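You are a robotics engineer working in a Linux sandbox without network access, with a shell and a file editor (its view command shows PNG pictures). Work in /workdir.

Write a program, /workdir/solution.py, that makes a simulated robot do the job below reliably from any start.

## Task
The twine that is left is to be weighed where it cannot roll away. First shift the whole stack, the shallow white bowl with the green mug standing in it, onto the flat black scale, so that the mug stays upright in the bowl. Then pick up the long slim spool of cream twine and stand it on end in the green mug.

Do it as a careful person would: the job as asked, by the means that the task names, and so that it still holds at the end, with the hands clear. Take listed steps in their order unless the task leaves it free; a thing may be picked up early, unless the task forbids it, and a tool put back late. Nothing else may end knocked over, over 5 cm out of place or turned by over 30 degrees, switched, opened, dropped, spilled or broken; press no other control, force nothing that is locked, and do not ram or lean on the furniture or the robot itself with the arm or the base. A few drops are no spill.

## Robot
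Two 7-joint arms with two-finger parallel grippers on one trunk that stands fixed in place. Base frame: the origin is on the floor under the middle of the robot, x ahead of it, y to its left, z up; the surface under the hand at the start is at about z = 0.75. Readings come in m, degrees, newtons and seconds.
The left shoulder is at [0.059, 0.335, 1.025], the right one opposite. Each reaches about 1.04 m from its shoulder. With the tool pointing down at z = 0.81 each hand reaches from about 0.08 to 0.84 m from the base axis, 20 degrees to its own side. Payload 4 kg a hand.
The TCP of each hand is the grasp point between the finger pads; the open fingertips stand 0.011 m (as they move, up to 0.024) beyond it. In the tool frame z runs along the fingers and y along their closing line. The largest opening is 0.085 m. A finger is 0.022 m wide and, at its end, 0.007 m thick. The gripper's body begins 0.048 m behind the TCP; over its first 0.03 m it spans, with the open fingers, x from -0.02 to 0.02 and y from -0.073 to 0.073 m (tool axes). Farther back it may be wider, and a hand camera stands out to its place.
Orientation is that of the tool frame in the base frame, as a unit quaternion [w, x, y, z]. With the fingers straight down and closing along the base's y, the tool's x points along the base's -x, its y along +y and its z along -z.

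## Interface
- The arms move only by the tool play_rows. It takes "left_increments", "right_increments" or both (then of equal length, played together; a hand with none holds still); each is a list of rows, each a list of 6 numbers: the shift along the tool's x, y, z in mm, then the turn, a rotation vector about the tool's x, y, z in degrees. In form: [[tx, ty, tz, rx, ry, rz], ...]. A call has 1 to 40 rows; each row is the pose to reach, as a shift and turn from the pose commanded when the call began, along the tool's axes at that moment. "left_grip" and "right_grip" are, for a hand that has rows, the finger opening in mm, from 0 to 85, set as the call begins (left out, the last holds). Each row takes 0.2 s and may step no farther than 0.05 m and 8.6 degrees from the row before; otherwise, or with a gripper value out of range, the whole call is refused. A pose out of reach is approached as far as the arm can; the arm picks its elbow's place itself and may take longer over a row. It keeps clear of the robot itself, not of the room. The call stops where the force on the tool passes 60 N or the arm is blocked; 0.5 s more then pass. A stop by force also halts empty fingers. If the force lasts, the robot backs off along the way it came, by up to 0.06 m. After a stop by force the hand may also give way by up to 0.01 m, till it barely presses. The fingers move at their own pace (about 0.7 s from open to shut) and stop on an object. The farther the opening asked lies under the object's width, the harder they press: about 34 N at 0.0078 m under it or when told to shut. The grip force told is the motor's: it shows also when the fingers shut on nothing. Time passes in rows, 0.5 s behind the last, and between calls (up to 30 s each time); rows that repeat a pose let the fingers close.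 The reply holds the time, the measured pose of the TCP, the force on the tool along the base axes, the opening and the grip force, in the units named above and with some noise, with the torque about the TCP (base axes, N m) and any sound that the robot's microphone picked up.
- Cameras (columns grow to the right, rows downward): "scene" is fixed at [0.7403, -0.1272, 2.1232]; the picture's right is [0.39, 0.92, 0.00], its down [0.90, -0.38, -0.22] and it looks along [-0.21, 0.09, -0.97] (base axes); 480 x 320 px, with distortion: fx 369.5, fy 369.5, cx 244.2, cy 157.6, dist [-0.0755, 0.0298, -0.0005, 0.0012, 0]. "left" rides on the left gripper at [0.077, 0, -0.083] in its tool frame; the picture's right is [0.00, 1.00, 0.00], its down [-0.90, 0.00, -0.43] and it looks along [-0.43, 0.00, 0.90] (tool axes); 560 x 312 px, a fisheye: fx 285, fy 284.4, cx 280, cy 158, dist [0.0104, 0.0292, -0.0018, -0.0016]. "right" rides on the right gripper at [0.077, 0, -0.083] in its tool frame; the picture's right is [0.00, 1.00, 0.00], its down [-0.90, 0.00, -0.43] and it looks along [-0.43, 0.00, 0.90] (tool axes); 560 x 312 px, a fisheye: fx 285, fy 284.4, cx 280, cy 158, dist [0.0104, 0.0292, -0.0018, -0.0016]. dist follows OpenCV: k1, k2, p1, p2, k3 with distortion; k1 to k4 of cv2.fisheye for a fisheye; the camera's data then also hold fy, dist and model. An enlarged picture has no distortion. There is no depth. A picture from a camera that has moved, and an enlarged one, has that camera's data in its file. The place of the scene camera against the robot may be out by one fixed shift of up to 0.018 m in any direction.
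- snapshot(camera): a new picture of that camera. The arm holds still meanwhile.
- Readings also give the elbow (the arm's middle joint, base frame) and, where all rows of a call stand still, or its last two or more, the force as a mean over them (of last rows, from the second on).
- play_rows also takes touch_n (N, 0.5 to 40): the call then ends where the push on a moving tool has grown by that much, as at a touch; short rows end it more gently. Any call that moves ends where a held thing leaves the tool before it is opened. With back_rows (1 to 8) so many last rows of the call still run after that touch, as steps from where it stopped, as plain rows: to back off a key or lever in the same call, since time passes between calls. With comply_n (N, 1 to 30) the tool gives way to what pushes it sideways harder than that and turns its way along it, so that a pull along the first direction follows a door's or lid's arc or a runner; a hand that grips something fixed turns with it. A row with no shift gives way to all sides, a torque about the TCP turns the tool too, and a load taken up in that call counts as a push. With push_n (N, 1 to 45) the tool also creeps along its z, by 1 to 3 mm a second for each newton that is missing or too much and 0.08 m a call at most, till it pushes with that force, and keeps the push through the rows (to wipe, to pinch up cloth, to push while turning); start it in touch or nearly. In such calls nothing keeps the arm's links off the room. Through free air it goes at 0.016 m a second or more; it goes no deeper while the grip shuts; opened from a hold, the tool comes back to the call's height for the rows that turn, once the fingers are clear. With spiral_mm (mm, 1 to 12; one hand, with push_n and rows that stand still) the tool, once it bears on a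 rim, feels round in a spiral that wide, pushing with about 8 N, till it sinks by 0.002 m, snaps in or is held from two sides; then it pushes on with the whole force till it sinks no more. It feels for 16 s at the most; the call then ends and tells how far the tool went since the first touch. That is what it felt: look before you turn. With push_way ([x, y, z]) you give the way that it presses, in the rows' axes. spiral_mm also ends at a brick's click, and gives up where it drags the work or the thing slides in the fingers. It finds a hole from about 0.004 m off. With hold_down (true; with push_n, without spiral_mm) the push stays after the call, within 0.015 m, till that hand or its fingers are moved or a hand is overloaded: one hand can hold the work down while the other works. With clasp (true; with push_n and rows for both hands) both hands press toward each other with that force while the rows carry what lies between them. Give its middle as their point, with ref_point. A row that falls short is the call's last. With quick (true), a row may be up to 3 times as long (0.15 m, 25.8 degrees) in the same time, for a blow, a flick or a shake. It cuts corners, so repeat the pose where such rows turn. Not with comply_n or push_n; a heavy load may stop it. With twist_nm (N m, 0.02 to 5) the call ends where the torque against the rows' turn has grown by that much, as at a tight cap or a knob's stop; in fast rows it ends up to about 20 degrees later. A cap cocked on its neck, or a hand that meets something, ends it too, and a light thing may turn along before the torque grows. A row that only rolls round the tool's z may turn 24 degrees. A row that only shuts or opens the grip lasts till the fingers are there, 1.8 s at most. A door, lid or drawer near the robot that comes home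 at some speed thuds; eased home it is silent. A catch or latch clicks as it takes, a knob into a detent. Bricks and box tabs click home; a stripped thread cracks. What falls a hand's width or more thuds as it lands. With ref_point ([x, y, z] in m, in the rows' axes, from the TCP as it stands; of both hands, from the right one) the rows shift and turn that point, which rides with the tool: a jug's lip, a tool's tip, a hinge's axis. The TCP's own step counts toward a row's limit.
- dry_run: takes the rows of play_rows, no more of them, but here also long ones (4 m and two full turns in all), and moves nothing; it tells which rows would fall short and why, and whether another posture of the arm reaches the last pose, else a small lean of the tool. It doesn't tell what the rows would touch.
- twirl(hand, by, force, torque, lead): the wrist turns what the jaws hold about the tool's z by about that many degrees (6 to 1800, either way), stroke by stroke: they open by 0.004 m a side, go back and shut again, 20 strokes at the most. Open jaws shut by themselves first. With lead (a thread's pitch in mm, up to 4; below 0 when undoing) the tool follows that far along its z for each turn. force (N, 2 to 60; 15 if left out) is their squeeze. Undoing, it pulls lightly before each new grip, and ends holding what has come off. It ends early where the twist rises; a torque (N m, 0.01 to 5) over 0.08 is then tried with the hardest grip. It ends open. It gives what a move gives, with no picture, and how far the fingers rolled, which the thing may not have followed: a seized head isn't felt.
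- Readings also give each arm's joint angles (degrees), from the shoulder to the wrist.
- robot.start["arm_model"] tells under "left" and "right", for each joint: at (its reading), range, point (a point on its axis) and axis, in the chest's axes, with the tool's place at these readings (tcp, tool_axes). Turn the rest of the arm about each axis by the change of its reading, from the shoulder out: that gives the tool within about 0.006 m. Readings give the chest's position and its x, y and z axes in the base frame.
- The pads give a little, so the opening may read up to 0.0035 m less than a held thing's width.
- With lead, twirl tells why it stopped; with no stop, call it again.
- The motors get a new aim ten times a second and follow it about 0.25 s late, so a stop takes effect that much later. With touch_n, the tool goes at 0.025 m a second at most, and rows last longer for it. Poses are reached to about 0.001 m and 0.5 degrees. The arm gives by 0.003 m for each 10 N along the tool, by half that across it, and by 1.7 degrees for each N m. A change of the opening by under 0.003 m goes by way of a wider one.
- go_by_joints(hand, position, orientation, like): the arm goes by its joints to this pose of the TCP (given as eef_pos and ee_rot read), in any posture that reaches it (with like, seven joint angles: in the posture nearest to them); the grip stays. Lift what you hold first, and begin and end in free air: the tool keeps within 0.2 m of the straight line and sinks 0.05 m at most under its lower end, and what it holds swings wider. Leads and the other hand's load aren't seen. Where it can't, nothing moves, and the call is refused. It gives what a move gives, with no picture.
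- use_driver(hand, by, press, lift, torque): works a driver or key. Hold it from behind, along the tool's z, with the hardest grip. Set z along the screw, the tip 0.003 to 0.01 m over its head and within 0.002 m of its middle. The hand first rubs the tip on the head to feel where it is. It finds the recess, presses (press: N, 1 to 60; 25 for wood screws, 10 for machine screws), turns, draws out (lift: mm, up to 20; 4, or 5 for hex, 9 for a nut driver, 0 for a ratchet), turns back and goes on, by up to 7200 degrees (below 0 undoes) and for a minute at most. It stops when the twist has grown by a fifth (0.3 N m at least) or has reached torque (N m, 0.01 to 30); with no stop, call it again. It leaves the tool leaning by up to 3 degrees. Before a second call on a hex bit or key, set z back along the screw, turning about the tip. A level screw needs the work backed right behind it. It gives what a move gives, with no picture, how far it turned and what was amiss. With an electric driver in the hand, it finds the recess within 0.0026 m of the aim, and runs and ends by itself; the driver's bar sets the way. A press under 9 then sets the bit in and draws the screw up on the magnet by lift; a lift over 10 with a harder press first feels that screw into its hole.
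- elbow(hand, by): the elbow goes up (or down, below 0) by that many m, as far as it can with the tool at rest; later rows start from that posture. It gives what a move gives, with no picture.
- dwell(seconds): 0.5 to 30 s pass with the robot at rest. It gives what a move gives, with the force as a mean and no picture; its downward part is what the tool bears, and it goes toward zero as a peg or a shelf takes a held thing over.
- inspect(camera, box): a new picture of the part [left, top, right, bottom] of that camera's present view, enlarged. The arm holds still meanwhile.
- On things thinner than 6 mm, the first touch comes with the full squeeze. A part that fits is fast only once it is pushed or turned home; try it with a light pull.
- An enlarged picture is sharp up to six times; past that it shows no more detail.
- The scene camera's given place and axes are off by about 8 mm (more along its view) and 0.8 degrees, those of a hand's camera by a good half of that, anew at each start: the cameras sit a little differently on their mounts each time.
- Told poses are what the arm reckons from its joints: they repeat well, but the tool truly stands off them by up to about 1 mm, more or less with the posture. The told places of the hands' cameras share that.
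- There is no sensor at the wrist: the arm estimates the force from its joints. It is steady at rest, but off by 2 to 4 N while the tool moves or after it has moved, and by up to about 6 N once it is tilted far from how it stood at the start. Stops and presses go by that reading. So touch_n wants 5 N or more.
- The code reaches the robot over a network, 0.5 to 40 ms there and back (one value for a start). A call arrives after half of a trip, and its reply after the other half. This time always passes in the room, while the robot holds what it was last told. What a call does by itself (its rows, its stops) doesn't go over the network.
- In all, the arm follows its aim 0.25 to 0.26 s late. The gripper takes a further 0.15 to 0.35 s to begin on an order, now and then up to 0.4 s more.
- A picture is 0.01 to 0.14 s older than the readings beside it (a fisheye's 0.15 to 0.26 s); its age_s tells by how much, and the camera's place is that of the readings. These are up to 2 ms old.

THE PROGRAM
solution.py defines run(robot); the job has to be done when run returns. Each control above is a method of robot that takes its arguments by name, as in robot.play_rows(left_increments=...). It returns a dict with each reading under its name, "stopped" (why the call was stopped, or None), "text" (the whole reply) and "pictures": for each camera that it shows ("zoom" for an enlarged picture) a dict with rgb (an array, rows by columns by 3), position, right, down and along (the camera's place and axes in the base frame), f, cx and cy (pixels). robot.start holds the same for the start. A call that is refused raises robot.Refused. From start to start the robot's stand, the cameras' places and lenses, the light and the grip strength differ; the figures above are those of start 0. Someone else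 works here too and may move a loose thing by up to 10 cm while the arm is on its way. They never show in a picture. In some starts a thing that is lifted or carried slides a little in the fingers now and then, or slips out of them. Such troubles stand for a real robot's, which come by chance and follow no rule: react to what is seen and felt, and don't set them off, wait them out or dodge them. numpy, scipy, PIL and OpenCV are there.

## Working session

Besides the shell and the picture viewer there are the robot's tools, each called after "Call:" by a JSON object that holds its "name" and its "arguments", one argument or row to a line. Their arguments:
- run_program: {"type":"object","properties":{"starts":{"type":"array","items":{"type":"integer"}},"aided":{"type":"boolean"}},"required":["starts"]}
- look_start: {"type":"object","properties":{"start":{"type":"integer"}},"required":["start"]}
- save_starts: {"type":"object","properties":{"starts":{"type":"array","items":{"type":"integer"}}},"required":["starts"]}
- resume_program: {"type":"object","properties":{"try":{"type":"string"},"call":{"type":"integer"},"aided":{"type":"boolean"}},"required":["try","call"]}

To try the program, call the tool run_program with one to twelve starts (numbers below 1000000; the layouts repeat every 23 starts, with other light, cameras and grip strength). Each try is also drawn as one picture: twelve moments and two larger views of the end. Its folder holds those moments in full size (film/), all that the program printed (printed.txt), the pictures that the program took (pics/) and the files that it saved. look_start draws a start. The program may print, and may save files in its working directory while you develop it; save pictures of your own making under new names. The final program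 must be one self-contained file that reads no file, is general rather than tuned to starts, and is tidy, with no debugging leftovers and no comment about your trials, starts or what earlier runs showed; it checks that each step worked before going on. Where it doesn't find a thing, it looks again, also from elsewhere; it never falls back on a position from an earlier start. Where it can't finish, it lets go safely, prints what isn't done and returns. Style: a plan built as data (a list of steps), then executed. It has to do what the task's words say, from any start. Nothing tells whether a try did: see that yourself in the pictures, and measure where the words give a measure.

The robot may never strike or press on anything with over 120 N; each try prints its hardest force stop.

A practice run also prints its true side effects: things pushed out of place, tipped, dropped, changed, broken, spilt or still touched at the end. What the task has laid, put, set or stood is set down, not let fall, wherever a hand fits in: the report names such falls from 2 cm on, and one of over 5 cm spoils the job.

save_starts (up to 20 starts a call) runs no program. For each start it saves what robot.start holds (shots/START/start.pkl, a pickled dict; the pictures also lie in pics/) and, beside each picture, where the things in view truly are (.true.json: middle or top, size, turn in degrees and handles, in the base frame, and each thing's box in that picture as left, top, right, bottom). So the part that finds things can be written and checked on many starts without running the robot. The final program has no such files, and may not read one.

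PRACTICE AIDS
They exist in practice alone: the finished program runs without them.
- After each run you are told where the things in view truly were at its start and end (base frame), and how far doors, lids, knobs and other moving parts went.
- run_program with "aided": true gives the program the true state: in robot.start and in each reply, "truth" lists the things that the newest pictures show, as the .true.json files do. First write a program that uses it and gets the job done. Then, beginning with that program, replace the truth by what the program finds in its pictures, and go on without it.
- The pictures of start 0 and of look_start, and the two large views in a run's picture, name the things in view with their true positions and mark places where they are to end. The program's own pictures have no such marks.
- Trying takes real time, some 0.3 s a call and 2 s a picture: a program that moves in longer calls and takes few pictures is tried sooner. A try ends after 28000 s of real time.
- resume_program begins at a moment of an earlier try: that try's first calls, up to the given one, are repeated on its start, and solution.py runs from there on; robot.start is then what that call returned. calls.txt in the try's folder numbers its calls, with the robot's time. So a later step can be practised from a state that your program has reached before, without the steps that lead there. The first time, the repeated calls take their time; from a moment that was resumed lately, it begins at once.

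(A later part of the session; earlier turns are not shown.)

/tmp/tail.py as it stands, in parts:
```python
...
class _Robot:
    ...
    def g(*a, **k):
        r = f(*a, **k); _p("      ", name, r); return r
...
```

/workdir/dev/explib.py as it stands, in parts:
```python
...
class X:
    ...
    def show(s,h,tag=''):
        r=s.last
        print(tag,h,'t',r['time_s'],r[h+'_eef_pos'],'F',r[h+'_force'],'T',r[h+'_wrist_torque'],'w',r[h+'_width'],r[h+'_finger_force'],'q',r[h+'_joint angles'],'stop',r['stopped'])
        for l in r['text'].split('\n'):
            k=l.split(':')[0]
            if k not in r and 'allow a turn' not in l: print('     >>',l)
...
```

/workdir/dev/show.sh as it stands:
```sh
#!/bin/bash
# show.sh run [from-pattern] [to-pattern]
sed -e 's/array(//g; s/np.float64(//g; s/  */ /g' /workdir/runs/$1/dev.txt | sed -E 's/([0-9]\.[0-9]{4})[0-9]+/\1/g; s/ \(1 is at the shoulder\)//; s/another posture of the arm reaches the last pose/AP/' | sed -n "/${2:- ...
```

Call:
{"name": "run_program", "arguments": {
  "starts": [0,1,2,3,4,5,6,7,8,9,10,12],
  "aided": true
}}

```text
start 0: the program ran to its end; ended at 231 s after 149 calls; force stops 0; side effects: none; picture: runs/013_start0/film.png
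truly, at the start (base frame, m): bead dish middle [0.42, -0.1, 0.767], turned -90.0 degrees; cord scale pan top [0.418, 0.23, 0.768], turned -90.0 degrees; twine spool middle [0.836, 0.03, 0.77], turned 56.0 degrees; mug top [0.42, -0.1, 0.762], turned -90.0 degrees; mug middle [0.42, -0.118, 0.802], turned -90.0 degrees; cord scale middle [0.4, 0.23, 0.759], turned -90.0 degrees; cord scale tare button middle [0.314, 0.175, 0.769], slid to -0.0 (shut 0.0, open 0.002); green note middle [0.611, -0.021, 0.752], its own corners [[0.626, 0.011, 0.752], [0.579, -0.007, 0.752], [0.597, -0.054, 0.752], [0.644, -0.036, 0.752]], 100% lying open; knot guide leaflet middle [0.622, 0.01, 0.751], its own corners [[0.654, 0.066, 0.751], [0.58, 0.059, 0.752], [0.591, -0.045, 0.751], [0.664, -0.038, 0.751]], 100% lying open; lesson leaflet middle [0.634, 0.018, 0.752], its own corners [[0.662, 0.075, 0.752], [0.589, 0.064, 0.752], [0.606, -0.04, 0.752], [0.679, -0.028, 0.752]], 100% lying open
truly, at the end (base frame, m): bead dish middle [0.489, -0.173, 0.767], turned -95.0 degrees; cord scale pan top [0.418, 0.23, 0.768], turned -90.0 degrees; twine spool middle [0.836, 0.03, 0.77], turned 56.0 degrees; mug top [0.489, -0.175, 0.763], turned -96.0 degrees; masking tape middle [0.61, 0.49, 0.762], turned -90.0 degrees; dial middle [0.62, 0.65, 0.798], turned to 0.0 degrees (shut 0.0, open 355.0); kitchen timer middle [0.62, 0.65, 0.767], turned -90.0 degrees; mug middle [0.487, -0.193, 0.803], turned -96.0 degrees; tape measure middle [0.72, 0.41, 0.783], turned -60.0 degrees; cord scale middle [0.4, 0.23, 0.759], turned -90.0 degrees
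truly, parts that move: cord scale tare button slides from 0 (shut) to 2 (open) mm: -0 at the start, -0 to -0 on the way, -0 at the end; dial turns from 0 (shut) to 355 (open) degrees: 0 at the start, 0 to 0 on the way, 0 at the end
take the bowl by its rim: the bowl is no longer where it was
take the bowl by its rim: the bowl is no longer where it was
take the bowl by its rim: the bowl is no longer where it was
take the bowl by its rim: the bowl is no longer where it was
Not done: take the bowl by its rim; lift the stack; carry it over the scale; set it down; check the stack on the scale; find the spool; take the spool; carry it to the mug; aim it at the mug; stand it in the mug; check the spool in the mug; set it straight if it leans; take the hands clear.

start 1: the program ran to its end; ended at 249 s after 148 calls; force stops 0; side effects: none; picture: runs/013_start1/film.png
truly, at the start (base frame, m): bead dish middle [0.42, -0.2, 0.767], turned -90.0 degrees; cord scale pan top [0.418, 0.13, 0.768], turned -90.0 degrees; twine spool middle [0.836, -0.07, 0.77], turned 56.0 degrees; mug top [0.42, -0.2, 0.762], turned -90.0 degrees; cord scale middle [0.4, 0.13, 0.759], turned -90.0 degrees; mug middle [0.42, -0.218, 0.802], turned -90.0 degrees; cord scale tare button middle [0.314, 0.075, 0.769], slid to -0.0 (shut 0.0, open 0.002); knot guide leaflet middle [0.622, -0.09, 0.751], its own corners [[0.654, -0.034, 0.751], [0.58, -0.041, 0.752], [0.591, -0.145, 0.751], [0.664, -0.138, 0.751]], 100% lying open; lesson leaflet middle [0.634, -0.082, 0.752], its own corners [[0.662, -0.025, 0.752], [0.589, -0.036, 0.752], [0.606, -0.14, 0.752], [0.679, -0.128, 0.752]], 100% lying open; green note middle [0.611, -0.121, 0.752], its own corners [[0.626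, -0.089, 0.752], [0.579, -0.107, 0.752], [0.597, -0.154, 0.752], [0.644, -0.136, 0.752]], 100% lying open; mobile phone middle [0.715, -0.009, 0.756], turned -96.0 degrees; hanger cord middle [0.75, -0.171, 0.764]; tape measure middle [0.72, 0.31, 0.783], turned -60.0 degrees; masking tape middle [0.61, 0.39, 0.762], turned -90.0 degrees
truly, at the end (base frame, m): bead dish middle [0.419, 0.132, 0.785], turned -96.0 degrees; cord scale pan top [0.418, 0.13, 0.768], turned -90.0 degrees; twine spool middle [0.424, 0.131, 0.856], turned 39.0 degrees; mug top [0.424, 0.135, 0.78], turned -99.0 degrees; dial middle [0.62, 0.55, 0.798], turned to 0.0 degrees (shut 0.0, open 355.0); kitchen timer middle [0.62, 0.55, 0.767], turned -90.0 degrees; masking tape middle [0.61, 0.39, 0.762], turned -90.0 degrees; plaited cord middle [0.446, 0.136, 0.83]
truly, parts that move: cord scale tare button slides from 0 (shut) to 2 (open) mm: -0 at the start, -0 to -0 on the way, -0 at the end; dial turns from 0 (shut) to 355 (open) degrees: 0 at the start, 0 to 0 on the way, 0 at the end; phone side button slides from 0 (shut) to 1 (open) mm: -0 at the start, -0 to -0 on the way, -0 at the end; row counter reset key slides from 0 (shut) to 2 (open) mm: -0 at the start, -0 to -0 on the way, -0 at the end
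Done: the stack is on the scale and the spool stands in the mug.

start 2: the program ran to its end; ended at 341 s after 209 calls; force stops 0; side effects: none; picture: runs/013_start2/film.png
truly, at the start (base frame, m): bead dish middle [0.42, -0.15, 0.767], turned -90.0 degrees; cord scale pan top [0.418, 0.18, 0.768], turned -90.0 degrees; twine spool middle [0.836, -0.02, 0.77], turned 56.0 degrees; mug top [0.42, -0.15, 0.762], turned -90.0 degrees; cord scale middle [0.4, 0.18, 0.759], turned -90.0 degrees; cord scale tare button middle [0.314, 0.125, 0.769], slid to -0.0 (shut 0.0, open 0.002); mug middle [0.42, -0.168, 0.802], turned -90.0 degrees; knot guide leaflet middle [0.622, -0.04, 0.751], its own corners [[0.654, 0.016, 0.751], [0.58, 0.009, 0.752], [0.591, -0.095, 0.751], [0.664, -0.088, 0.751]], 100% lying open; lesson leaflet middle [0.634, -0.032, 0.752], its own corners [[0.662, 0.025, 0.752], [0.589, 0.014, 0.752], [0.606, -0.09, 0.752], [0.679, -0.078, 0.752]], 100% lying open; green note middle [0.611, -0.071, 0.752], its own corners [[0.626, -0.039, 0.752], [0.579, -0.057, 0.752], [0.597, -0.104, 0.752], [0.644, -0.086, 0.752]], 100% lying open; mobile phone middle [0.715, 0.041, 0.756], turned -96.0 degrees; masking tape middle [0.61, 0.44, 0.762], turned -90.0 degrees; tape measure middle [0.72, 0.36, 0.783], turned -60.0 degrees
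truly, at the end (base frame, m): bead dish middle [0.42, 0.182, 0.785], turned -92.0 degrees; cord scale pan top [0.418, 0.18, 0.768], turned -90.0 degrees; twine spool middle [0.412, 0.171, 0.858], turned 9.0 degrees; mug top [0.42, 0.183, 0.78], turned -92.0 degrees; dial middle [0.62, 0.6, 0.798], turned to 0.0 degrees (shut 0.0, open 355.0); masking tape middle [0.61, 0.44, 0.762], turned -90.0 degrees; kitchen timer middle [0.62, 0.6, 0.767], turned -90.0 degrees; plaited cord middle [0.424, 0.176, 0.836]; mug middle [0.419, 0.165, 0.82], turned -92.0 degrees; tape measure middle [0.72, 0.36, 0.783], turned -60.0 degrees
truly, parts that move: cord scale tare button slides from 0 (shut) to 2 (open) mm: -0 at the start, -0 to -0 on the way, -0 at the end; dial turns from 0 (shut) to 355 (open) degrees: 0 at the start, 0 to 0 on the way, 0 at the end; phone side button slides from 0 (shut) to 1 (open) mm: -0 at the start, -0 to -0 on the way, -0 at the end; row counter reset key slides from 0 (shut) to 2 (open) mm: -0 at the start, -0 to -0 on the way, -0 at the end
carry it to the mug: the spool has slipped out of the fingers
Done: the stack is on the scale and the spool stands in the mug.

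start 3: the program ran to its end; ended at 341 s after 212 calls; force stops 0; side effects: twine spool was dropped, not set down; picture: runs/013_start3/film.png
truly, at the start (base frame, m): bead dish middle [0.42, -0.1, 0.767], turned -90.0 degrees; cord scale pan top [0.418, 0.23, 0.768], turned -90.0 degrees; twine spool middle [0.836, 0.03, 0.77], turned 56.0 degrees; mug top [0.42, -0.1, 0.762], turned -90.0 degrees; mug middle [0.42, -0.118, 0.802], turned -90.0 degrees; cord scale middle [0.4, 0.23, 0.759], turned -90.0 degrees; cord scale tare button middle [0.314, 0.175, 0.769], slid to -0.0 (shut 0.0, open 0.002); green note middle [0.611, -0.021, 0.752], its own corners [[0.626, 0.011, 0.752], [0.579, -0.007, 0.752], [0.597, -0.054, 0.752], [0.644, -0.035, 0.752]], 100% lying open
truly, at the end (base frame, m): bead dish middle [0.423, 0.229, 0.785], turned -96.0 degrees; cord scale pan top [0.418, 0.23, 0.768], turned -90.0 degrees; twine spool middle [0.795, 0.069, 0.777], turned 54.0 degrees; mug top [0.423, 0.229, 0.78], turned -95.0 degrees; masking tape middle [0.61, 0.49, 0.762], turned -90.0 degrees; mug middle [0.422, 0.211, 0.82], turned -95.0 degrees; dial middle [0.62, 0.65, 0.798], turned to 0.0 degrees (shut 0.0, open 355.0); kitchen timer middle [0.62, 0.65, 0.767], turned -90.0 degrees; tape measure middle [0.72, 0.41, 0.783], turned -60.0 degrees; cord scale middle [0.4, 0.23, 0.759], turned -90.0 degrees
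truly, parts that move: cord scale tare button slides from 0 (shut) to 2 (open) mm: -0 at the start, -0 to -0 on the way, -0 at the end; dial turns from 0 (shut) to 355 (open) degrees: 0 at the start, 0 to 0 on the way, 0 at the end; phone side button slides from 0 (shut) to 1 (open) mm: -0 at the start, -0 to -0 on the way, -0 at the end; row counter reset key slides from 0 (shut) to 2 (open) mm: -0 at the start, -0 to -0 on the way, -0 at the end
carry it to the mug: the spool has slipped out of the fingers
take the spool: the fingers met something on their way to the spool
take the spool: the fingers met something on their way to the spool
take the spool: the fingers met something on their way to the spool
take the spool: the fingers met something on their way to the spool
Not done: take the spool; carry it to the mug; aim it at the mug; stand it in the mug; check the spool in the mug; set it straight if it leans; take the hands clear.

start 4: the program ran to its end; ended at 352 s after 211 calls; force stops 0; side effects: mug was pushed out of place; twine spool was dropped, not set down; picture: runs/013_start4/film.png
truly, at the start (base frame, m): bead dish middle [0.42, -0.2, 0.767], turned -90.0 degrees; cord scale pan top [0.418, 0.13, 0.768], turned -90.0 degrees; twine spool middle [0.836, -0.07, 0.77], turned 56.0 degrees; mug top [0.42, -0.2, 0.762], turned -90.0 degrees; mug middle [0.42, -0.218, 0.802], turned -90.0 degrees; cord scale middle [0.4, 0.13, 0.759], turned -90.0 degrees; cord scale tare button middle [0.314, 0.075, 0.769], slid to -0.0 (shut 0.0, open 0.002); green note middle [0.611, -0.121, 0.752], its own corners [[0.626, -0.089, 0.752], [0.579, -0.107, 0.752], [0.597, -0.154, 0.752], [0.644, -0.136, 0.752]], 100% lying open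; knot guide leaflet middle [0.622, -0.09, 0.751], its own corners [[0.654, -0.034, 0.751], [0.58, -0.041, 0.752], [0.591, -0.145, 0.751], [0.664, -0.138, 0.751]], 100% lying open; lesson leaflet middle [0.634, -0.082, 0.752], its own corners [[0.662, -0.025, 0.752], [0.589, -0.036, 0.752], [0.606, -0.14, 0.752], [0.679, -0.128, 0.752]], 100% lying open; hanger cord middle [0.75, -0.171, 0.764]; mobile phone middle [0.715, -0.009, 0.756], turned -96.0 degrees
truly, at the end (base frame, m): bead dish middle [0.427, 0.136, 0.785], turned -84.0 degrees; cord scale pan top [0.418, 0.13, 0.768], turned -90.0 degrees; twine spool middle [0.562, 0.05, 0.77], turned 111.0 degrees; mug top [0.425, 0.147, 0.78], turned -77.0 degrees; dial middle [0.62, 0.55, 0.798], turned to 0.0 degrees (shut 0.0, open 355.0); kitchen timer middle [0.62, 0.55, 0.767], turned -90.0 degrees; masking tape middle [0.61, 0.39, 0.762], turned -90.0 degrees
truly, parts that move: cord scale tare button slides from 0 (shut) to 2 (open) mm: -0 at the start, -0 to -0 on the way, -0 at the end; dial turns from 0 (shut) to 355 (open) degrees: 0 at the start, 0 to 0 on the way, 0 at the end; phone side button slides from 0 (shut) to 1 (open) mm: -0 at the start, -0 to -0 on the way, -0 at the end; row counter reset key slides from 0 (shut) to 2 (open) mm: -0 at the start, -0 to -0 on the way, -0 at the end
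carry it to the mug: the spool has slipped out of the fingers
take the spool: the fingers met something on their way to the spool
take the spool: the fingers met something on their way to the spool
take the spool: the fingers met something on their way to the spool
take the spool: the fingers met something on their way to the spool
Not done: take the spool; carry it to the mug; aim it at the mug; stand it in the mug; check the spool in the mug; set it straight if it leans; take the hands clear.

start 5: the program ran to its end; ended at 283 s after 162 calls; force stops 0; side effects: mug was pushed out of place; picture: runs/013_start5/film.png
truly, at the start (base frame, m): bead dish middle [0.42, -0.15, 0.767], turned -90.0 degrees; cord scale pan top [0.418, 0.18, 0.768], turned -90.0 degrees; twine spool middle [0.836, -0.02, 0.77], turned 56.0 degrees; mug top [0.42, -0.15, 0.762], turned -90.0 degrees; mug middle [0.42, -0.168, 0.802], turned -90.0 degrees; green note middle [0.611, -0.071, 0.752], its own corners [[0.626, -0.039, 0.752], [0.579, -0.057, 0.752], [0.597, -0.104, 0.752], [0.644, -0.086, 0.752]], 100% lying open; cord scale middle [0.4, 0.18, 0.759], turned -90.0 degrees; knot guide leaflet middle [0.622, -0.04, 0.751], its own corners [[0.654, 0.016, 0.751], [0.58, 0.009, 0.752], [0.591, -0.095, 0.751], [0.664, -0.088, 0.751]], 100% lying open; cord scale tare button middle [0.314, 0.125, 0.769], slid to -0.0 (shut 0.0, open 0.002); lesson leaflet middle [0.634, -0.032, 0.752], its own corners [[0.662, 0.025, 0.752], [0.589, 0.014, 0.752], [0.606, -0.09, 0.752], [0.679, -0.078, 0.752]], 100% lying open; hanger cord middle [0.75, -0.121, 0.764]; striped table runner middle [0.845, -0.26, 0.751], its own corners [[0.549, 0.24, 0.752], [0.549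, -0.761, 0.751], [1.068, -0.759, 0.751], [1.088, 0.238, 0.751]], 100% lying open; hanger cord middle [0.809, -0.136, 0.766]; fringed wall hanging middle [0.8, -0.098, 0.76], turned -90.0 degrees; tassel middle [0.793, -0.073, 0.764], turned -90.0 degrees
truly, at the end (base frame, m): bead dish middle [0.419, 0.18, 0.785], turned -90.0 degrees; cord scale pan top [0.418, 0.18, 0.768], turned -90.0 degrees; twine spool middle [0.42, 0.178, 0.856], turned 32.0 degrees; mug top [0.428, 0.169, 0.78], turned -94.0 degrees; dial middle [0.62, 0.6, 0.798], turned to 0.0 degrees (shut 0.0, open 355.0); masking tape middle [0.61, 0.44, 0.762], turned -90.0 degrees; kitchen timer middle [0.62, 0.6, 0.767], turned -90.0 degrees; plaited cord middle [0.425, 0.144, 0.852]; mug middle [0.427, 0.151, 0.82], turned -94.0 degrees; tape measure middle [0.72, 0.36, 0.783], turned -60.0 degrees
truly, parts that move: cord scale tare button slides from 0 (shut) to 2 (open) mm: -0 at the start, -0 to -0 on the way, -0 at the end; dial turns from 0 (shut) to 355 (open) degrees: 0 at the start, 0 to 0 on the way, 0 at the end; phone side button slides from 0 (shut) to 1 (open) mm: -0 at the start, -0 to -0 on the way, -0 at the end; row counter reset key slides from 0 (shut) to 2 (open) mm: -0 at the start, -0 to -0 on the way, -0 at the end
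Done: the stack is on the scale and the spool stands in the mug.

start 6: the program ran to its end; ended at 222 s after 133 calls; force stops 0; side effects: none; picture: runs/013_start6/film.png
truly, at the start (base frame, m): bead dish middle [0.42, -0.1, 0.767], turned -90.0 degrees; cord scale pan top [0.418, 0.23, 0.768], turned -90.0 degrees; twine spool middle [0.836, 0.03, 0.77], turned 56.0 degrees; mug top [0.42, -0.1, 0.762], turned -90.0 degrees; mug middle [0.42, -0.118, 0.802], turned -90.0 degrees; cord scale middle [0.4, 0.23, 0.759], turned -90.0 degrees; cord scale tare button middle [0.314, 0.175, 0.769], slid to -0.0 (shut 0.0, open 0.002); green note middle [0.611, -0.021, 0.752], its own corners [[0.626, 0.011, 0.752], [0.579, -0.007, 0.752], [0.597, -0.054, 0.752], [0.644, -0.036, 0.752]], 100% lying open; knot guide leaflet middle [0.622, 0.01, 0.751], its own corners [[0.654, 0.066, 0.751], [0.58, 0.059, 0.752], [0.591, -0.045, 0.751], [0.664, -0.038, 0.751]], 100% lying open; lesson leaflet middle [0.634, 0.018, 0.752], its own corners [[0.662, 0.075, 0.752], [0.589, 0.064, 0.752], [0.606, -0.04, 0.752], [0.679, -0.028, 0.752]], 100% lying open
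truly, at the end (base frame, m): bead dish middle [0.42, 0.233, 0.785], turned -95.0 degrees; cord scale pan top [0.418, 0.23, 0.768], turned -90.0 degrees; twine spool middle [0.42, 0.23, 0.856], turned 53.0 degrees; mug top [0.42, 0.233, 0.78], turned -96.0 degrees; plaited cord middle [0.44, 0.206, 0.855]; masking tape middle [0.61, 0.49, 0.762], turned -90.0 degrees; mug middle [0.418, 0.215, 0.82], turned -96.0 degrees; dial middle [0.62, 0.65, 0.798], turned to 0.0 degrees (shut 0.0, open 355.0); kitchen timer middle [0.62, 0.65, 0.767], turned -90.0 degrees; tape measure middle [0.72, 0.41, 0.783], turned -60.0 degrees; cord scale middle [0.4, 0.23, 0.759], turned -90.0 degrees
truly, parts that move: cord scale tare button slides from 0 (shut) to 2 (open) mm: -0 at the start, -0 to -0 on the way, -0 at the end; dial turns from 0 (shut) to 355 (open) degrees: 0 at the start, 0 to 0 on the way, 0 at the end; phone side button slides from 0 (shut) to 1 (open) mm: -0 at the start, -0 to -0 on the way, -0 at the end; row counter reset key slides from 0 (shut) to 2 (open) mm: -0 at the start, -0 to -0 on the way, -0 at the end
Done: the stack is on the scale and the spool stands in the mug.

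start 7: the program ran to its end; ended at 392 s after 222 calls; force stops 0; side effects: none; picture: runs/013_start7/film.png
truly, at the start (base frame, m): bead dish middle [0.42, -0.2, 0.767], turned -90.0 degrees; cord scale pan top [0.418, 0.13, 0.768], turned -90.0 degrees; twine spool middle [0.836, -0.07, 0.77], turned 56.0 degrees; mug top [0.42, -0.2, 0.762], turned -90.0 degrees; mug middle [0.42, -0.218, 0.802], turned -90.0 degrees; cord scale middle [0.4, 0.13, 0.759], turned -90.0 degrees; cord scale tare button middle [0.314, 0.075, 0.769], slid to -0.0 (shut 0.0, open 0.002); green note middle [0.611, -0.121, 0.752], its own corners [[0.626, -0.089, 0.752], [0.579, -0.107, 0.752], [0.597, -0.154, 0.752], [0.644, -0.136, 0.752]], 100% lying open; knot guide leaflet middle [0.622, -0.09, 0.751], its own corners [[0.654, -0.034, 0.751], [0.58, -0.041, 0.752], [0.591, -0.145, 0.751], [0.664, -0.138, 0.751]], 100% lying open; lesson leaflet middle [0.634, -0.082, 0.752], its own corners [[0.662, -0.025, 0.752], [0.589, -0.036, 0.752], [0.606, -0.14, 0.752], [0.679, -0.128, 0.752]], 100% lying open; mobile phone middle [0.715, -0.009, 0.756], turned -96.0 degrees; hanger cord middle [0.75, -0.171, 0.764]
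truly, at the end (base frame, m): bead dish middle [0.421, 0.128, 0.785], turned -90.0 degrees; cord scale pan top [0.418, 0.13, 0.768], turned -90.0 degrees; twine spool middle [0.42, 0.123, 0.856], turned 27.0 degrees; mug top [0.421, 0.127, 0.78], turned -90.0 degrees; dial middle [0.62, 0.55, 0.798], turned to 0.0 degrees (shut 0.0, open 355.0); kitchen timer middle [0.62, 0.55, 0.767], turned -90.0 degrees; masking tape middle [0.61, 0.39, 0.762], turned -90.0 degrees; plaited cord middle [0.455, 0.127, 0.833]
truly, parts that move: cord scale tare button slides from 0 (shut) to 2 (open) mm: -0 at the start, -0 to -0 on the way, -0 at the end; dial turns from 0 (shut) to 355 (open) degrees: 0 at the start, 0 to 0 on the way, 0 at the end; phone side button slides from 0 (shut) to 1 (open) mm: -0 at the start, -0 to -0 on the way, -0 at the end; row counter reset key slides from 0 (shut) to 2 (open) mm: -0 at the start, -0 to -0 on the way, -0 at the end
take the bowl by its rim: the bowl is no longer where it was
take the spool: the spool is no longer where it was
aim it at the mug: the stack is no longer where it was
Done: the stack is on the scale and the spool stands in the mug.

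start 8: the program ran to its end; ended at 206 s after 126 calls; force stops 0; side effects: none; picture: runs/013_start8/film.png
truly, at the start (base frame, m): bead dish middle [0.42, -0.15, 0.767], turned -90.0 degrees; cord scale pan top [0.418, 0.18, 0.768], turned -90.0 degrees; twine spool middle [0.836, -0.02, 0.77], turned 56.0 degrees; mug top [0.42, -0.15, 0.762], turned -90.0 degrees; mug middle [0.42, -0.168, 0.802], turned -90.0 degrees; cord scale middle [0.4, 0.18, 0.759], turned -90.0 degrees; cord scale tare button middle [0.314, 0.125, 0.769], slid to -0.0 (shut 0.0, open 0.002); green note middle [0.611, -0.071, 0.752], its own corners [[0.626, -0.039, 0.752], [0.579, -0.057, 0.752], [0.597, -0.104, 0.752], [0.644, -0.086, 0.752]], 100% lying open; knot guide leaflet middle [0.622, -0.04, 0.751], its own corners [[0.654, 0.016, 0.751], [0.58, 0.009, 0.752], [0.591, -0.095, 0.751], [0.664, -0.088, 0.751]], 100% lying open; lesson leaflet middle [0.634, -0.032, 0.752], its own corners [[0.662, 0.025, 0.752], [0.589, 0.014, 0.752], [0.606, -0.09, 0.752], [0.679, -0.078, 0.752]], 100% lying open; hanger cord middle [0.75, -0.121, 0.764]
truly, at the end (base frame, m): bead dish middle [0.42, 0.178, 0.785], turned -90.0 degrees; cord scale pan top [0.418, 0.18, 0.768], turned -90.0 degrees; twine spool middle [0.424, 0.172, 0.856], turned 38.0 degrees; mug top [0.42, 0.178, 0.78], turned -89.0 degrees; dial middle [0.62, 0.6, 0.798], turned to 0.0 degrees (shut 0.0, open 355.0); masking tape middle [0.61, 0.44, 0.762], turned -90.0 degrees; kitchen timer middle [0.62, 0.6, 0.767], turned -90.0 degrees; plaited cord middle [0.447, 0.172, 0.829]; mug middle [0.42, 0.16, 0.82], turned -89.0 degrees; tape measure middle [0.72, 0.36, 0.783], turned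 -60.0 degrees
truly, parts that move: cord scale tare button slides from 0 (shut) to 2 (open) mm: -0 at the start, -0 to -0 on the way, -0 at the end; dial turns from 0 (shut) to 355 (open) degrees: 0 at the start, 0 to 0 on the way, 0 at the end; phone side button slides from 0 (shut) to 1 (open) mm: -0 at the start, -0 to -0 on the way, -0 at the end; row counter reset key slides from 0 (shut) to 2 (open) mm: -0 at the start, -0 to -0 on the way, -0 at the end
Done: the stack is on the scale and the spool stands in the mug.

start 9: the program ran to its end; ended at 257 s after 168 calls; force stops 0; side effects: mug was pushed out of place; picture: runs/013_start9/film.png
truly, at the start (base frame, m): bead dish middle [0.42, -0.1, 0.767], turned -90.0 degrees; cord scale pan top [0.418, 0.23, 0.768], turned -90.0 degrees; twine spool middle [0.836, 0.03, 0.77], turned 56.0 degrees; mug top [0.42, -0.1, 0.762], turned -90.0 degrees; mug middle [0.42, -0.118, 0.802], turned -90.0 degrees; cord scale middle [0.4, 0.23, 0.759], turned -90.0 degrees; cord scale tare button middle [0.314, 0.175, 0.769], slid to -0.0 (shut 0.0, open 0.002); knot guide leaflet middle [0.622, 0.01, 0.751], its own corners [[0.654, 0.066, 0.751], [0.58, 0.059, 0.752], [0.591, -0.045, 0.751], [0.664, -0.038, 0.751]], 100% lying open; lesson leaflet middle [0.634, 0.018, 0.752], its own corners [[0.662, 0.075, 0.752], [0.589, 0.064, 0.752], [0.606, -0.04, 0.752], [0.679, -0.028, 0.752]], 100% lying open; mobile phone middle [0.715, 0.091, 0.756], turned -96.0 degrees; green note middle [0.611, -0.021, 0.752], its own corners [[0.626, 0.011, 0.752], [0.579, -0.007, 0.752], [0.597, -0.054, 0.752], [0.644, -0.036, 0.752]], 100% lying open; tape measure middle [0.72, 0.41, 0.783], turned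 -60.0 degrees; masking tape middle [0.61, 0.49, 0.762], turned -90.0 degrees; hanger cord middle [0.75, -0.071, 0.764]; plaited cord middle [0.805, -0.002, 0.769]; tassel middle [0.793, -0.023, 0.764], turned -90.0 degrees
truly, at the end (base frame, m): bead dish middle [0.42, 0.23, 0.785], turned -90.0 degrees; cord scale pan top [0.418, 0.23, 0.768], turned -90.0 degrees; twine spool middle [0.412, 0.245, 0.856], turned 49.0 degrees; mug top [0.408, 0.244, 0.78], turned -53.0 degrees; plaited cord middle [0.43, 0.225, 0.858]; mug middle [0.419, 0.229, 0.82], turned -53.0 degrees; masking tape middle [0.61, 0.49, 0.762], turned -90.0 degrees; dial middle [0.62, 0.65, 0.798], turned to 0.0 degrees (shut 0.0, open 355.0); kitchen timer middle [0.62, 0.65, 0.767], turned -90.0 degrees; tape measure middle [0.72, 0.41, 0.783], turned -60.0 degrees; cord scale middle [0.4, 0.23, 0.759], turned -90.0 degrees
truly, parts that move: cord scale tare button slides from 0 (shut) to 2 (open) mm: -0 at the start, -0 to -0 on the way, -0 at the end; dial turns from 0 (shut) to 355 (open) degrees: 0 at the start, 0 to 0 on the way, 0 at the end; phone side button slides from 0 (shut) to 1 (open) mm: -0 at the start, -0 to -0 on the way, -0 at the end; row counter reset key slides from 0 (shut) to 2 (open) mm: -0 at the start, -0 to -0 on the way, -0 at the end
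carry it over the scale: the bowl has slipped out of the fingers
Done: the stack is on the scale and the spool stands in the mug.

start 10: the program ran to its end; ended at 454 s after 257 calls; force stops 0; side effects: none; picture: runs/013_start10/film.png
truly, at the start (base frame, m): bead dish middle [0.42, -0.2, 0.767], turned -90.0 degrees; cord scale pan top [0.418, 0.13, 0.768], turned -90.0 degrees; twine spool middle [0.836, -0.07, 0.77], turned 56.0 degrees; mug top [0.42, -0.2, 0.762], turned -90.0 degrees; mug middle [0.42, -0.218, 0.802], turned -90.0 degrees; cord scale middle [0.4, 0.13, 0.759], turned -90.0 degrees; cord scale tare button middle [0.314, 0.075, 0.769], slid to -0.0 (shut 0.0, open 0.002); green note middle [0.611, -0.121, 0.752], its own corners [[0.626, -0.089, 0.752], [0.579, -0.107, 0.752], [0.597, -0.154, 0.752], [0.644, -0.136, 0.752]], 100% lying open; knot guide leaflet middle [0.622, -0.09, 0.751], its own corners [[0.654, -0.034, 0.751], [0.58, -0.041, 0.752], [0.591, -0.145, 0.751], [0.664, -0.138, 0.751]], 100% lying open; lesson leaflet middle [0.634, -0.082, 0.752], its own corners [[0.662, -0.025, 0.752], [0.589, -0.036, 0.752], [0.606, -0.14, 0.752], [0.679, -0.128, 0.752]], 100% lying open; mobile phone middle [0.715, -0.009, 0.756], turned -96.0 degrees; tape measure middle [0.72, 0.31, 0.783], turned -60.0 degrees; masking tape middle [0.61, 0.39, 0.762], turned -90.0 degrees
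truly, at the end (base frame, m): bead dish middle [0.42, -0.2, 0.767], turned -90.0 degrees; cord scale pan top [0.418, 0.13, 0.768], turned -90.0 degrees; twine spool middle [0.836, -0.07, 0.77], turned 56.0 degrees; mug top [0.42, -0.2, 0.762], turned -90.0 degrees; dial middle [0.62, 0.55, 0.798], turned to 0.0 degrees (shut 0.0, open 355.0); kitchen timer middle [0.62, 0.55, 0.767], turned -90.0 degrees; masking tape middle [0.61, 0.39, 0.762], turned -90.0 degrees; mug middle [0.42, -0.218, 0.802], turned -90.0 degrees
truly, parts that move: cord scale tare button slides from 0 (shut) to 2 (open) mm: -0 at the start, -0 to -0 on the way, -0 at the end; dial turns from 0 (shut) to 355 (open) degrees: 0 at the start, 0 to 0 on the way, 0 at the end; phone side button slides from 0 (shut) to 1 (open) mm: -0 at the start, -0 to -0 on the way, -0 at the end; row counter reset key slides from 0 (shut) to 2 (open) mm: -0 at the start, -0 to -0 on the way, -0 at the end

start 12: the program ran to its end; ended at 505 s after 322 calls; force stops 1, the hardest at 63 N; side effects: none; picture: runs/013_start12/film.png
truly, at the start (base frame, m): bead dish middle [0.42, -0.1, 0.767], turned -90.0 degrees; cord scale pan top [0.418, 0.23, 0.768], turned -90.0 degrees; twine spool middle [0.836, 0.03, 0.77], turned 56.0 degrees; mug top [0.42, -0.1, 0.762], turned -90.0 degrees; mug middle [0.42, -0.118, 0.802], turned -90.0 degrees; cord scale middle [0.4, 0.23, 0.759], turned -90.0 degrees; cord scale tare button middle [0.314, 0.175, 0.769], slid to -0.0 (shut 0.0, open 0.002); green note middle [0.611, -0.021, 0.752], its own corners [[0.626, 0.011, 0.752], [0.579, -0.007, 0.752], [0.597, -0.054, 0.752], [0.644, -0.036, 0.752]], 100% lying open; knot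 guide leaflet middle [0.622, 0.01, 0.751], its own corners [[0.654, 0.066, 0.751], [0.58, 0.059, 0.752], [0.591, -0.045, 0.751], [0.664, -0.038, 0.751]], 100% lying open; tape measure middle [0.72, 0.41, 0.783], turned -60.0 degrees; lesson leaflet middle [0.634, 0.018, 0.752], its own corners [[0.662, 0.075, 0.752], [0.589, 0.064, 0.752], [0.606, -0.04, 0.752], [0.679, -0.028, 0.752]], 100% lying open; masking tape middle [0.61, 0.49, 0.762], turned -90.0 degrees; hanger cord middle [0.75, -0.071, 0.764]; mobile phone middle [0.715, 0.091, 0.756], turned -96.0 degrees; striped table runner middle [0.845, -0.21, 0.751], its own corners [[0.549, 0.29, 0.752], [0.549, -0.711, 0.751], [1.068, -0.709, 0.751], [1.088, 0.288, 0.751]], 100% lying open; hanger cord middle [0.809, -0.086, 0.766]
truly, at the end (base frame, m): bead dish middle [0.42, -0.1, 0.767], turned -90.0 degrees; cord scale pan top [0.418, 0.23, 0.768], turned -90.0 degrees; twine spool middle [0.836, 0.03, 0.77], turned 56.0 degrees; mug top [0.42, -0.1, 0.762], turned -90.0 degrees; masking tape middle [0.61, 0.49, 0.762], turned -90.0 degrees; dial middle [0.62, 0.65, 0.798], turned to 0.0 degrees (shut 0.0, open 355.0); kitchen timer middle [0.62, 0.65, 0.767], turned -90.0 degrees; tape measure middle [0.72, 0.41, 0.783], turned -60.0 degrees; cord scale middle [0.4, 0.23, 0.759], turned -90.0 degrees
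truly, parts that move: cord scale tare button slides from 0 (shut) to 2 (open) mm: -0 at the start, -0 to -0 on the way, -0 at the end; dial turns from 0 (shut) to 355 (open) degrees: 0 at the start, 0 to 0 on the way, 0 at the end; phone side button slides from 0 (shut) to 1 (open) mm: -0 at the start, -0 to -0 on the way, -0 at the end; row counter reset key slides from 0 (shut) to 2 (open) mm: -0 at the start, -0 to -0 on the way, -0 at the end; row counter plus key slides from 0 (shut) to 2 (open) mm: -0 at the start, -0 to -0 on the way, -0 at the end
```

```bash
cd /workdir
cat > dev/sh2.sh <<'E'
#!/bin/bash
dev/show.sh $1 | sed 's/cord scale \[[^]]*\] y[-0-9.]* t[0-9]*//; s/ mug \[[^]]*\] y[-0-9.]* t[0-9]*//; s/STOP.*: the force on the tool changed.*/TOUCH/; s/{.camera.: //' | cut -c1-${2:-200}
E
chmod +x dev/sh2.sh
dev/sh2.sh 013_start0 | sed -n '/== take the bowl/,$p' | sed 's/ q\[[^]]*\]//g; s/twine spool[^t]*t[0-9]* //' | head -19; echo; grep -h "COVER" runs/013_start1[02]/dev.txt | cut -c4-150; dev/sh2.sh 013_start12 260 | grep -B5 -A2 STOP
```

```text
== take the bowl by its rim
 play 125.1 l [0.3909, -0.0634, 0.9973] w0.0853 F[0.7, -0.1, 0.8] 
 PIC 19 'left'} bead dish [0.489, -0.173, 0.767] y-95.0 t1 
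 find_bowl_rim Ring(centre=[ 0.4884, -0.1745, 0.783 ]), radius=0.0835), score=0.5367)
 find_mug_rim Ring(centre=[ 0.4874, -0.1754, 0.85 ]), radius=0.0371), score=0.3787)
 find_handle 0.0
 play 126.9 l [0.4568, -0.1375, 0.9979] w0.0853 F[0.5, 0.4, -0.8] 
 PIC 20 'left'} bead dish [0.489, -0.173, 0.767] y-95.0 t1 twine spool [0.836, 0.03, 0.77] y56.0 t90
 find_bowl_rim Ring(centre=[ 0.4903, -0.1759, 0.783 ]), radius=0.0842), score=0.7159)
 find_mug_rim Ring(centre=[ 0.4891, -0.1763, 0.85 ]), radius=0.0374), score=0.5699)
 find_handle -96.6028
 play 130.9 l [0.4266, 0.0327, 0.9943] w0.0255 F[0.5, -0.2, -1.0] 
 play 133.4 r [0.586, -0.3722, 0.9945] w0.0258 F[0.2, -0.2, -0.3] 
 play 137.0 l [0.4488, -0.0401, 0.8766] w0.0255 F[-0.1, 0.4, 1.0] r [0.5532, -0.3044, 0.8766] w0.0258 F[-0.6, 0.8, -0.8] 
 PIC 21 'left'} bead dish [0.489, -0.173, 0.767] y-95.0 t1 
 find_bowl_rim Ring(centre=[ 0.3829, -0.1472, 0.783 ]), radius=0.0801), score=0.1772)
 PIC 22 'right'} bead dish [0.489, -0.173, 0.767] y-95.0 t1 
 find_bowl_rim Ring(centre=[ 0.3784, -0.0787, 0.783 ]), radius=0.0687), score=0.4154)
!! TROUBLE the bowl is no longer where it was

COVER stack [-0.0997 -0.0074  0.    ] -32 ['rim', 'FAIL the hands cannot carry the bowl from where it stands to the scale']
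COVER scale [ 0.0948 -0.0317  0.    ] -32 ['rim', 'spool', 'FAIL neither hand can take the spool from where it lies to the mug']
COVER spool [ 0.0469 -0.0883  0.    ] -24 ['spool', 'left', 'watch', 'watch', 'OK']
COVER stack [0.0985 0.0172 0.    ] -32 ['rim', 'OK']
COVER scale [-0.048   0.0877  0.    ] -32 ['rim', 'spool', 'left', 'watch', 'watch', 'OK']
COVER spool [-0.0958  0.0288  0.    ] -50 ['spool', 'left', 'watch', 'watch', 'OK']
COVER stack [0.0288 0.0958 0.    ] -32 ['rim', 'OK']
COVER scale [-0.019   0.0982  0.    ] -32 ['rim', 'spool', 'left', 'watch', 'watch', 'OK']
COVER spool [ 0.0971 -0.0239  0.    ] -25 ['spool', 'left', 'watch', 'watch', 'OK']
COVER stack [-0.0168  0.0986  0.    ] -32 ['rim', 'OK']
COVER scale [-0.0995 -0.0101  0.    ] -32 ['rim', 'FAIL the hands cannot carry the bowl from where it stands to the scale']
COVER spool [ 0.0167 -0.0986  0.    ] 43 ['spool', 'right', 'watch', 'watch', 'OK']
COVER stack [0.0969 0.0246 0.    ] -32 ['rim', 'OK']
COVER scale [0.0924 0.0382 0.    ] -32 ['rim', 'spool', 'left', 'watch', 'watch', 'OK']
COVER spool [-0.0834 -0.0551  0.    ] 29 ['spool', 'right', 'watch', 'watch', 'OK']
COVER stack [-0.0998 -0.006   0.    ] -32 ['rim', 'OK']
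COVER scale [0.0598 0.0801 0.    ] -32 ['rim', 'spool', 'left', 'watch', 'watch', 'OK']
COVER spool [ 0.0231 -0.0973  0.    ] 22 ['spool', 'right', 'watch', 'watch', 'OK']
COVER stack [-0.0073  0.0997  0.    ] -33 ['rim', 'OK']
COVER scale [0.0838 0.0546 0.    ] -33 ['rim', 'spool', 'left', 'watch', 'watch', 'OK']
COVER spool [0.038  0.0925 0.    ] -74 ['spool', 'FAIL neither hand can take the spool from where it lies to the mug']
COVER stack [-0.0549 -0.0836  0.    ] -33 ['rim', 'OK']
COVER scale [-0.0912  0.0411  0.    ] -33 ['rim', 'spool', 'left', 'watch', 'watch', 'OK']
COVER spool [-0.067  -0.0743  0.    ] 0 ['spool', 'left', 'watch', 'watch', 'OK']
COVER stack [-0.0777  0.063   0.    ] -33 ['rim', 'OK']
COVER scale [-0.0998 -0.0069  0.    ] -33 ['rim', 'spool', 'left', 'watch', 'watch', 'OK']
COVER spool [-0.0415  0.091   0.    ] -38 ['spool', 'left', 'watch', 'watch', 'OK']
COVER stack [-0.0346 -0.0938  0.    ] -33 ['rim', 'OK']
COVER scale [0.0298 0.0955 0.    ] -33 ['rim', 'spool', 'left', 'watch', 'watch', 'OK']
COVER spool [ 0.0584 -0.0812  0.    ] -50 ['spool', 'left', 'watch', 'watch', 'OK']
COVER stack [-0.0995 -0.0104  0.    ] -33 ['rim', 'OK']
COVER scale [-0.0926  0.0379  0.    ] -33 ['rim', 'spool', 'left', 'watch', 'watch', 'OK']
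COVER spool [ 0.0478 -0.0878  0.    ] 2 ['spool', 'left', 'watch', 'watch', 'OK']
COVER stack [-0.0531  0.0848  0.    ] -33 ['rim', 'OK']
COVER scale [0.0806 0.0591 0.    ] -33 ['rim', 'spool', 'left', 'watch', 'watch', 'OK']
COVER spool [-0.0963  0.027   0.    ] 27 ['spool', 'left', 'watch', 'watch', 'FAIL the right hand cannot get where it has to be']
 dry right hand would fall short: row 3, 4, 5, 6, 7, 8 (row 3: the arm would meet the other arm; short by 0.007 m and 3.0 degrees; no clear posture reaches the last pose from here; it does with the tool turned by [-30.0,
 dry right hand would fall short: row 3, 4 (row 3: the arm would meet the other arm; short by 0.067 m and 14.0 degrees; no clear posture reaches the last pose from here)
 dry right hand would fall short: row 5, 6, 7, 8 (row 5: the arm would meet the other arm; short by 0.048 m and 29.0 degrees; no clear posture reaches the last pose from here)
 dry right hand would fall short: row 3, 4 (row 3: the arm would meet the other arm; short by 0.028 m and 4.0 degrees; AP)
 dry right hand would fall short: row 4, 5, 6, 7, 8 (row 4: the arm would meet the other arm; short by 0.054 m and 30.0 degrees; AP)
 play 475.7 r [0.527, -0.0213, 1.0139] w0.0852 F[-0.8, 1.3, 2.4] q[-26, 60, -57, 84, -29, 58, 111] STOP stopped in row 28 (right hand): the force on the tool passed its limit at 63 N (the readings are from after the stop
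 dry right hand would fall short: row 2, 3, 4, 5, 6, 7 (row 2: joint 6 at its end; short by 0.042 m and 26.0 degrees; AP)
 dry right hand would fall short: row 1, 2, 3, 4 (row 1: the arm would meet the other arm; short by 0.026 m and 32.0 degrees; AP)
--
 dry right hand would fall short: row 1, 2, 3, 4, 5, 6, 7, 8 (row 1: the arm would meet the other arm; short by 0.004 m and 23.0 degrees; no clear posture reaches the last pose from here; it does with the tool turned by 
 dry right hand would fall short: row 1, 2, 3, 4 (row 1: the arm would meet the other arm; short by 0.033 m and 29.0 degrees; no clear posture reaches the last pose from here; it does with the tool turned by [-8.0, -23.0
 dry right hand would fall short: row 1, 2, 3, 4, 5, 6, 7, 8 (row 1: the arm would meet the other arm; short by 0.016 m and 19.0 degrees; no clear posture reaches the last pose from here; it does with the tool turned by 
 dry right hand would fall short: row 1, 2, 3, 4 (row 1: the arm would meet the other arm; short by 0.032 m and 25.0 degrees; no clear posture reaches the last pose from here)
 dry right hand would fall short: row 1, 2, 3, 4, 5, 6, 7, 8 (row 1: the arm would meet the other arm; short by 0.017 m and 19.0 degrees; no clear posture reaches the last pose from here)
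 play 477.9 r [0.5615, -0.0095, 1.0177] w0.0852 F[0.0, 0.0, 2.1] q[-2, 76, -53, 31, -20, 106, 100] STOP stopped in row 7 (right hand): the arm was blocked (hand on the other arm); the commanded pose is now the measured o
 dry right hand would fall short: row 1, 2, 3, 4, 5, 6, 7, 8 (row 1: joint 6 at its end; short by 0.006 m and 37.0 degrees; AP)
 dry right hand would fall short: row 4 (row 4: the arm would meet the other arm; short by 0.004 m and 1.0 degrees; no clear posture reaches the last pose from here; it does with the tool turned by [11.0, 3.0, -9.0] degr
```

```bash
cd /workdir; dev/sh2.sh 013_start12 150 | grep -v "^ dry" | grep -B4 -A3 -m1 "63 N\|475.7"; python - <<'E'
import pickle,cv2,numpy as np
ims=[]
for r,ii in (('013_start0',(19,20,21,22)),):
    L=pickle.load(open(f'runs/{r}/log.pkl','rb'))
    ims+=[L[i]['pic']['rgb'][...,::-1] for i in ii]
for r in ('013_start3','013_start4'):
    L=pickle.load(open(f'runs/{r}/log.pkl','rb'))
    Z=[e for e in L if e['tag']=='take the spool']
    e=Z[1]; im=cv2.resize(e['pic']['rgb'][...,::-1],(312,312)); c=np.zeros((312,560,3),np.uint8); c[:,:312]=im
    Z=[e for e in L if e['tag']=='find the spool']
    c[:248,312:]=cv2.resize(Z[-1]['pic']['rgb'][...,::-1],(248,248)); ims.append(c)
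cv2.imwrite('dev/g.png',np.vstack([np.hstack(ims[i:i+2]) for i in (0,2,4)]))
E
for s in 3 4; do dev/sh2.sh 013_start$s 170| sed -n '/DROP/,$p' | sed 's/bead dish[^t]*t[0-9]*//' | grep -v "^ dry" | sed -n '/== take the spool/,/TROUBLE/p' | head -9; done
```

```text
?? COVER scale [0.0806 0.0591 0. ] -33 ['rim', 'spool', 'left', 'watch', 'watch', 'OK']
 play 458.6 l [0.4574, 0.4686, 1.1249] w0.0852 F[-1.1, -0.4, 0.1] q[-52, 21, -50, 74, 16, 93, 4] 
 play 464.3 r [0.4565, -0.4696, 1.1234] w0.0852 F[0.3, 2.3, -0.4] q[-40, 17, -30, 75, 8, 91, 11] 
 play 469.5 l [0.6055, -0.0087, 1.0004] w0.0645 F[-0.9, -1.4, -2.3] q[46, 43, -15, 76, 67, 73, -112] 
 play 475.7 r [0.527, -0.0213, 1.0139] w0.0852 F[-0.8, 1.3, 2.4] q[-26, 60, -57, 84, -29, 58, 111] STOP stopped in row 28 (right hand): the force on t
 play 477.9 r [0.5615, -0.0095, 1.0177] w0.0852 F[0.0, 0.0, 2.1] q[-2, 76, -53, 31, -20, 106, 100] STOP stopped in row 7 (right hand): the arm was blo
 REFUSED go_by_joints it found no way there; nothing moved
 REFUSED go_by_joints it found no way there; nothing moved
== take the spool
 play 192.4 l [0.7299, 0.0977, 1.0009] w0.0852 F[1.0, 0.7, -0.2] q[9, 48, -26, 48, 22, 70, -10] 
 play 195.3 l [0.6352, 0.1252, 0.9997] w0.0644 F[0.6, 0.0, -0.3] q[42, 22, 27, 116, 38, -10, -45] 
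 play 197.4 l [0.6354, 0.1246, 0.8489] w0.0644 F[-0.1, 1.0, 0.6] q[48, 46, 38, 123, 22, -39, -41] 
 PIC 29 'left', 'box': [145, 0, 415, 270]}  twine spool [0.779, 0.08, 0.777] y65.0 t96 
 find_lying_spool Spool(centre=[0.7835, 0.078 , 0.769 ]), axis=[ 0.9569, -0.2903, 0. ]), score=0.9879)
 play 199.9 l [0.6913, 0.1063, 0.8031] w0.0644 F[0.4, 0.9, 1.4] q[44, 56, 35, 112, 22, -38, -44] 
 play 203.3 l [0.7257, 0.0975, 0.7806] w0.0644 F[-0.3, 1.5, 1.2] q[42, 60, 33, 104, 22, -35, -45] TOUCH
!! TROUBLE the fingers met something on their way to the spool
== take the spool
 play 201.6 l [0.5214, 0.0769, 0.9998] w0.0853 F[1.2, 0.9, -0.1] q[-3, 28, -48, 92, 28, 54, -23] 
 play 205.3 l [0.4267, -0.0056, 0.9997] w0.0645 F[3.6, 3.6, 1.8] q[70, 30, -3, 99, 58, 71, -125] 
 play 207.5 l [0.4261, -0.0048, 0.8485] w0.0645 F[2.8, 1.6, 3.7] q[72, 46, 1, 106, 66, 59, -146] 
 PIC 30 'left', 'box': [145, 0, 415, 270]}  twine spool [0.562, 0.05, 0.77] y111.0 t90 
 find_lying_spool Spool(centre=[0.5575, 0.049 , 0.769 ]), axis=[0.9239, 0.3827, 0. ]), score=0.8764)
 play 209.9 l [0.4815, 0.0172, 0.8034] w0.0639 F[3.4, 1.1, 4.5] q[67, 52, 5, 106, 74, 51, -150] 
 play 212.2 l [0.4971, 0.0234, 0.7921] w0.0645 F[2.9, 2.0, 6.1] q[65, 53, 5, 105, 76, 50, -151] TOUCH
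!! TROUBLE the fingers met something on their way to the spool
```

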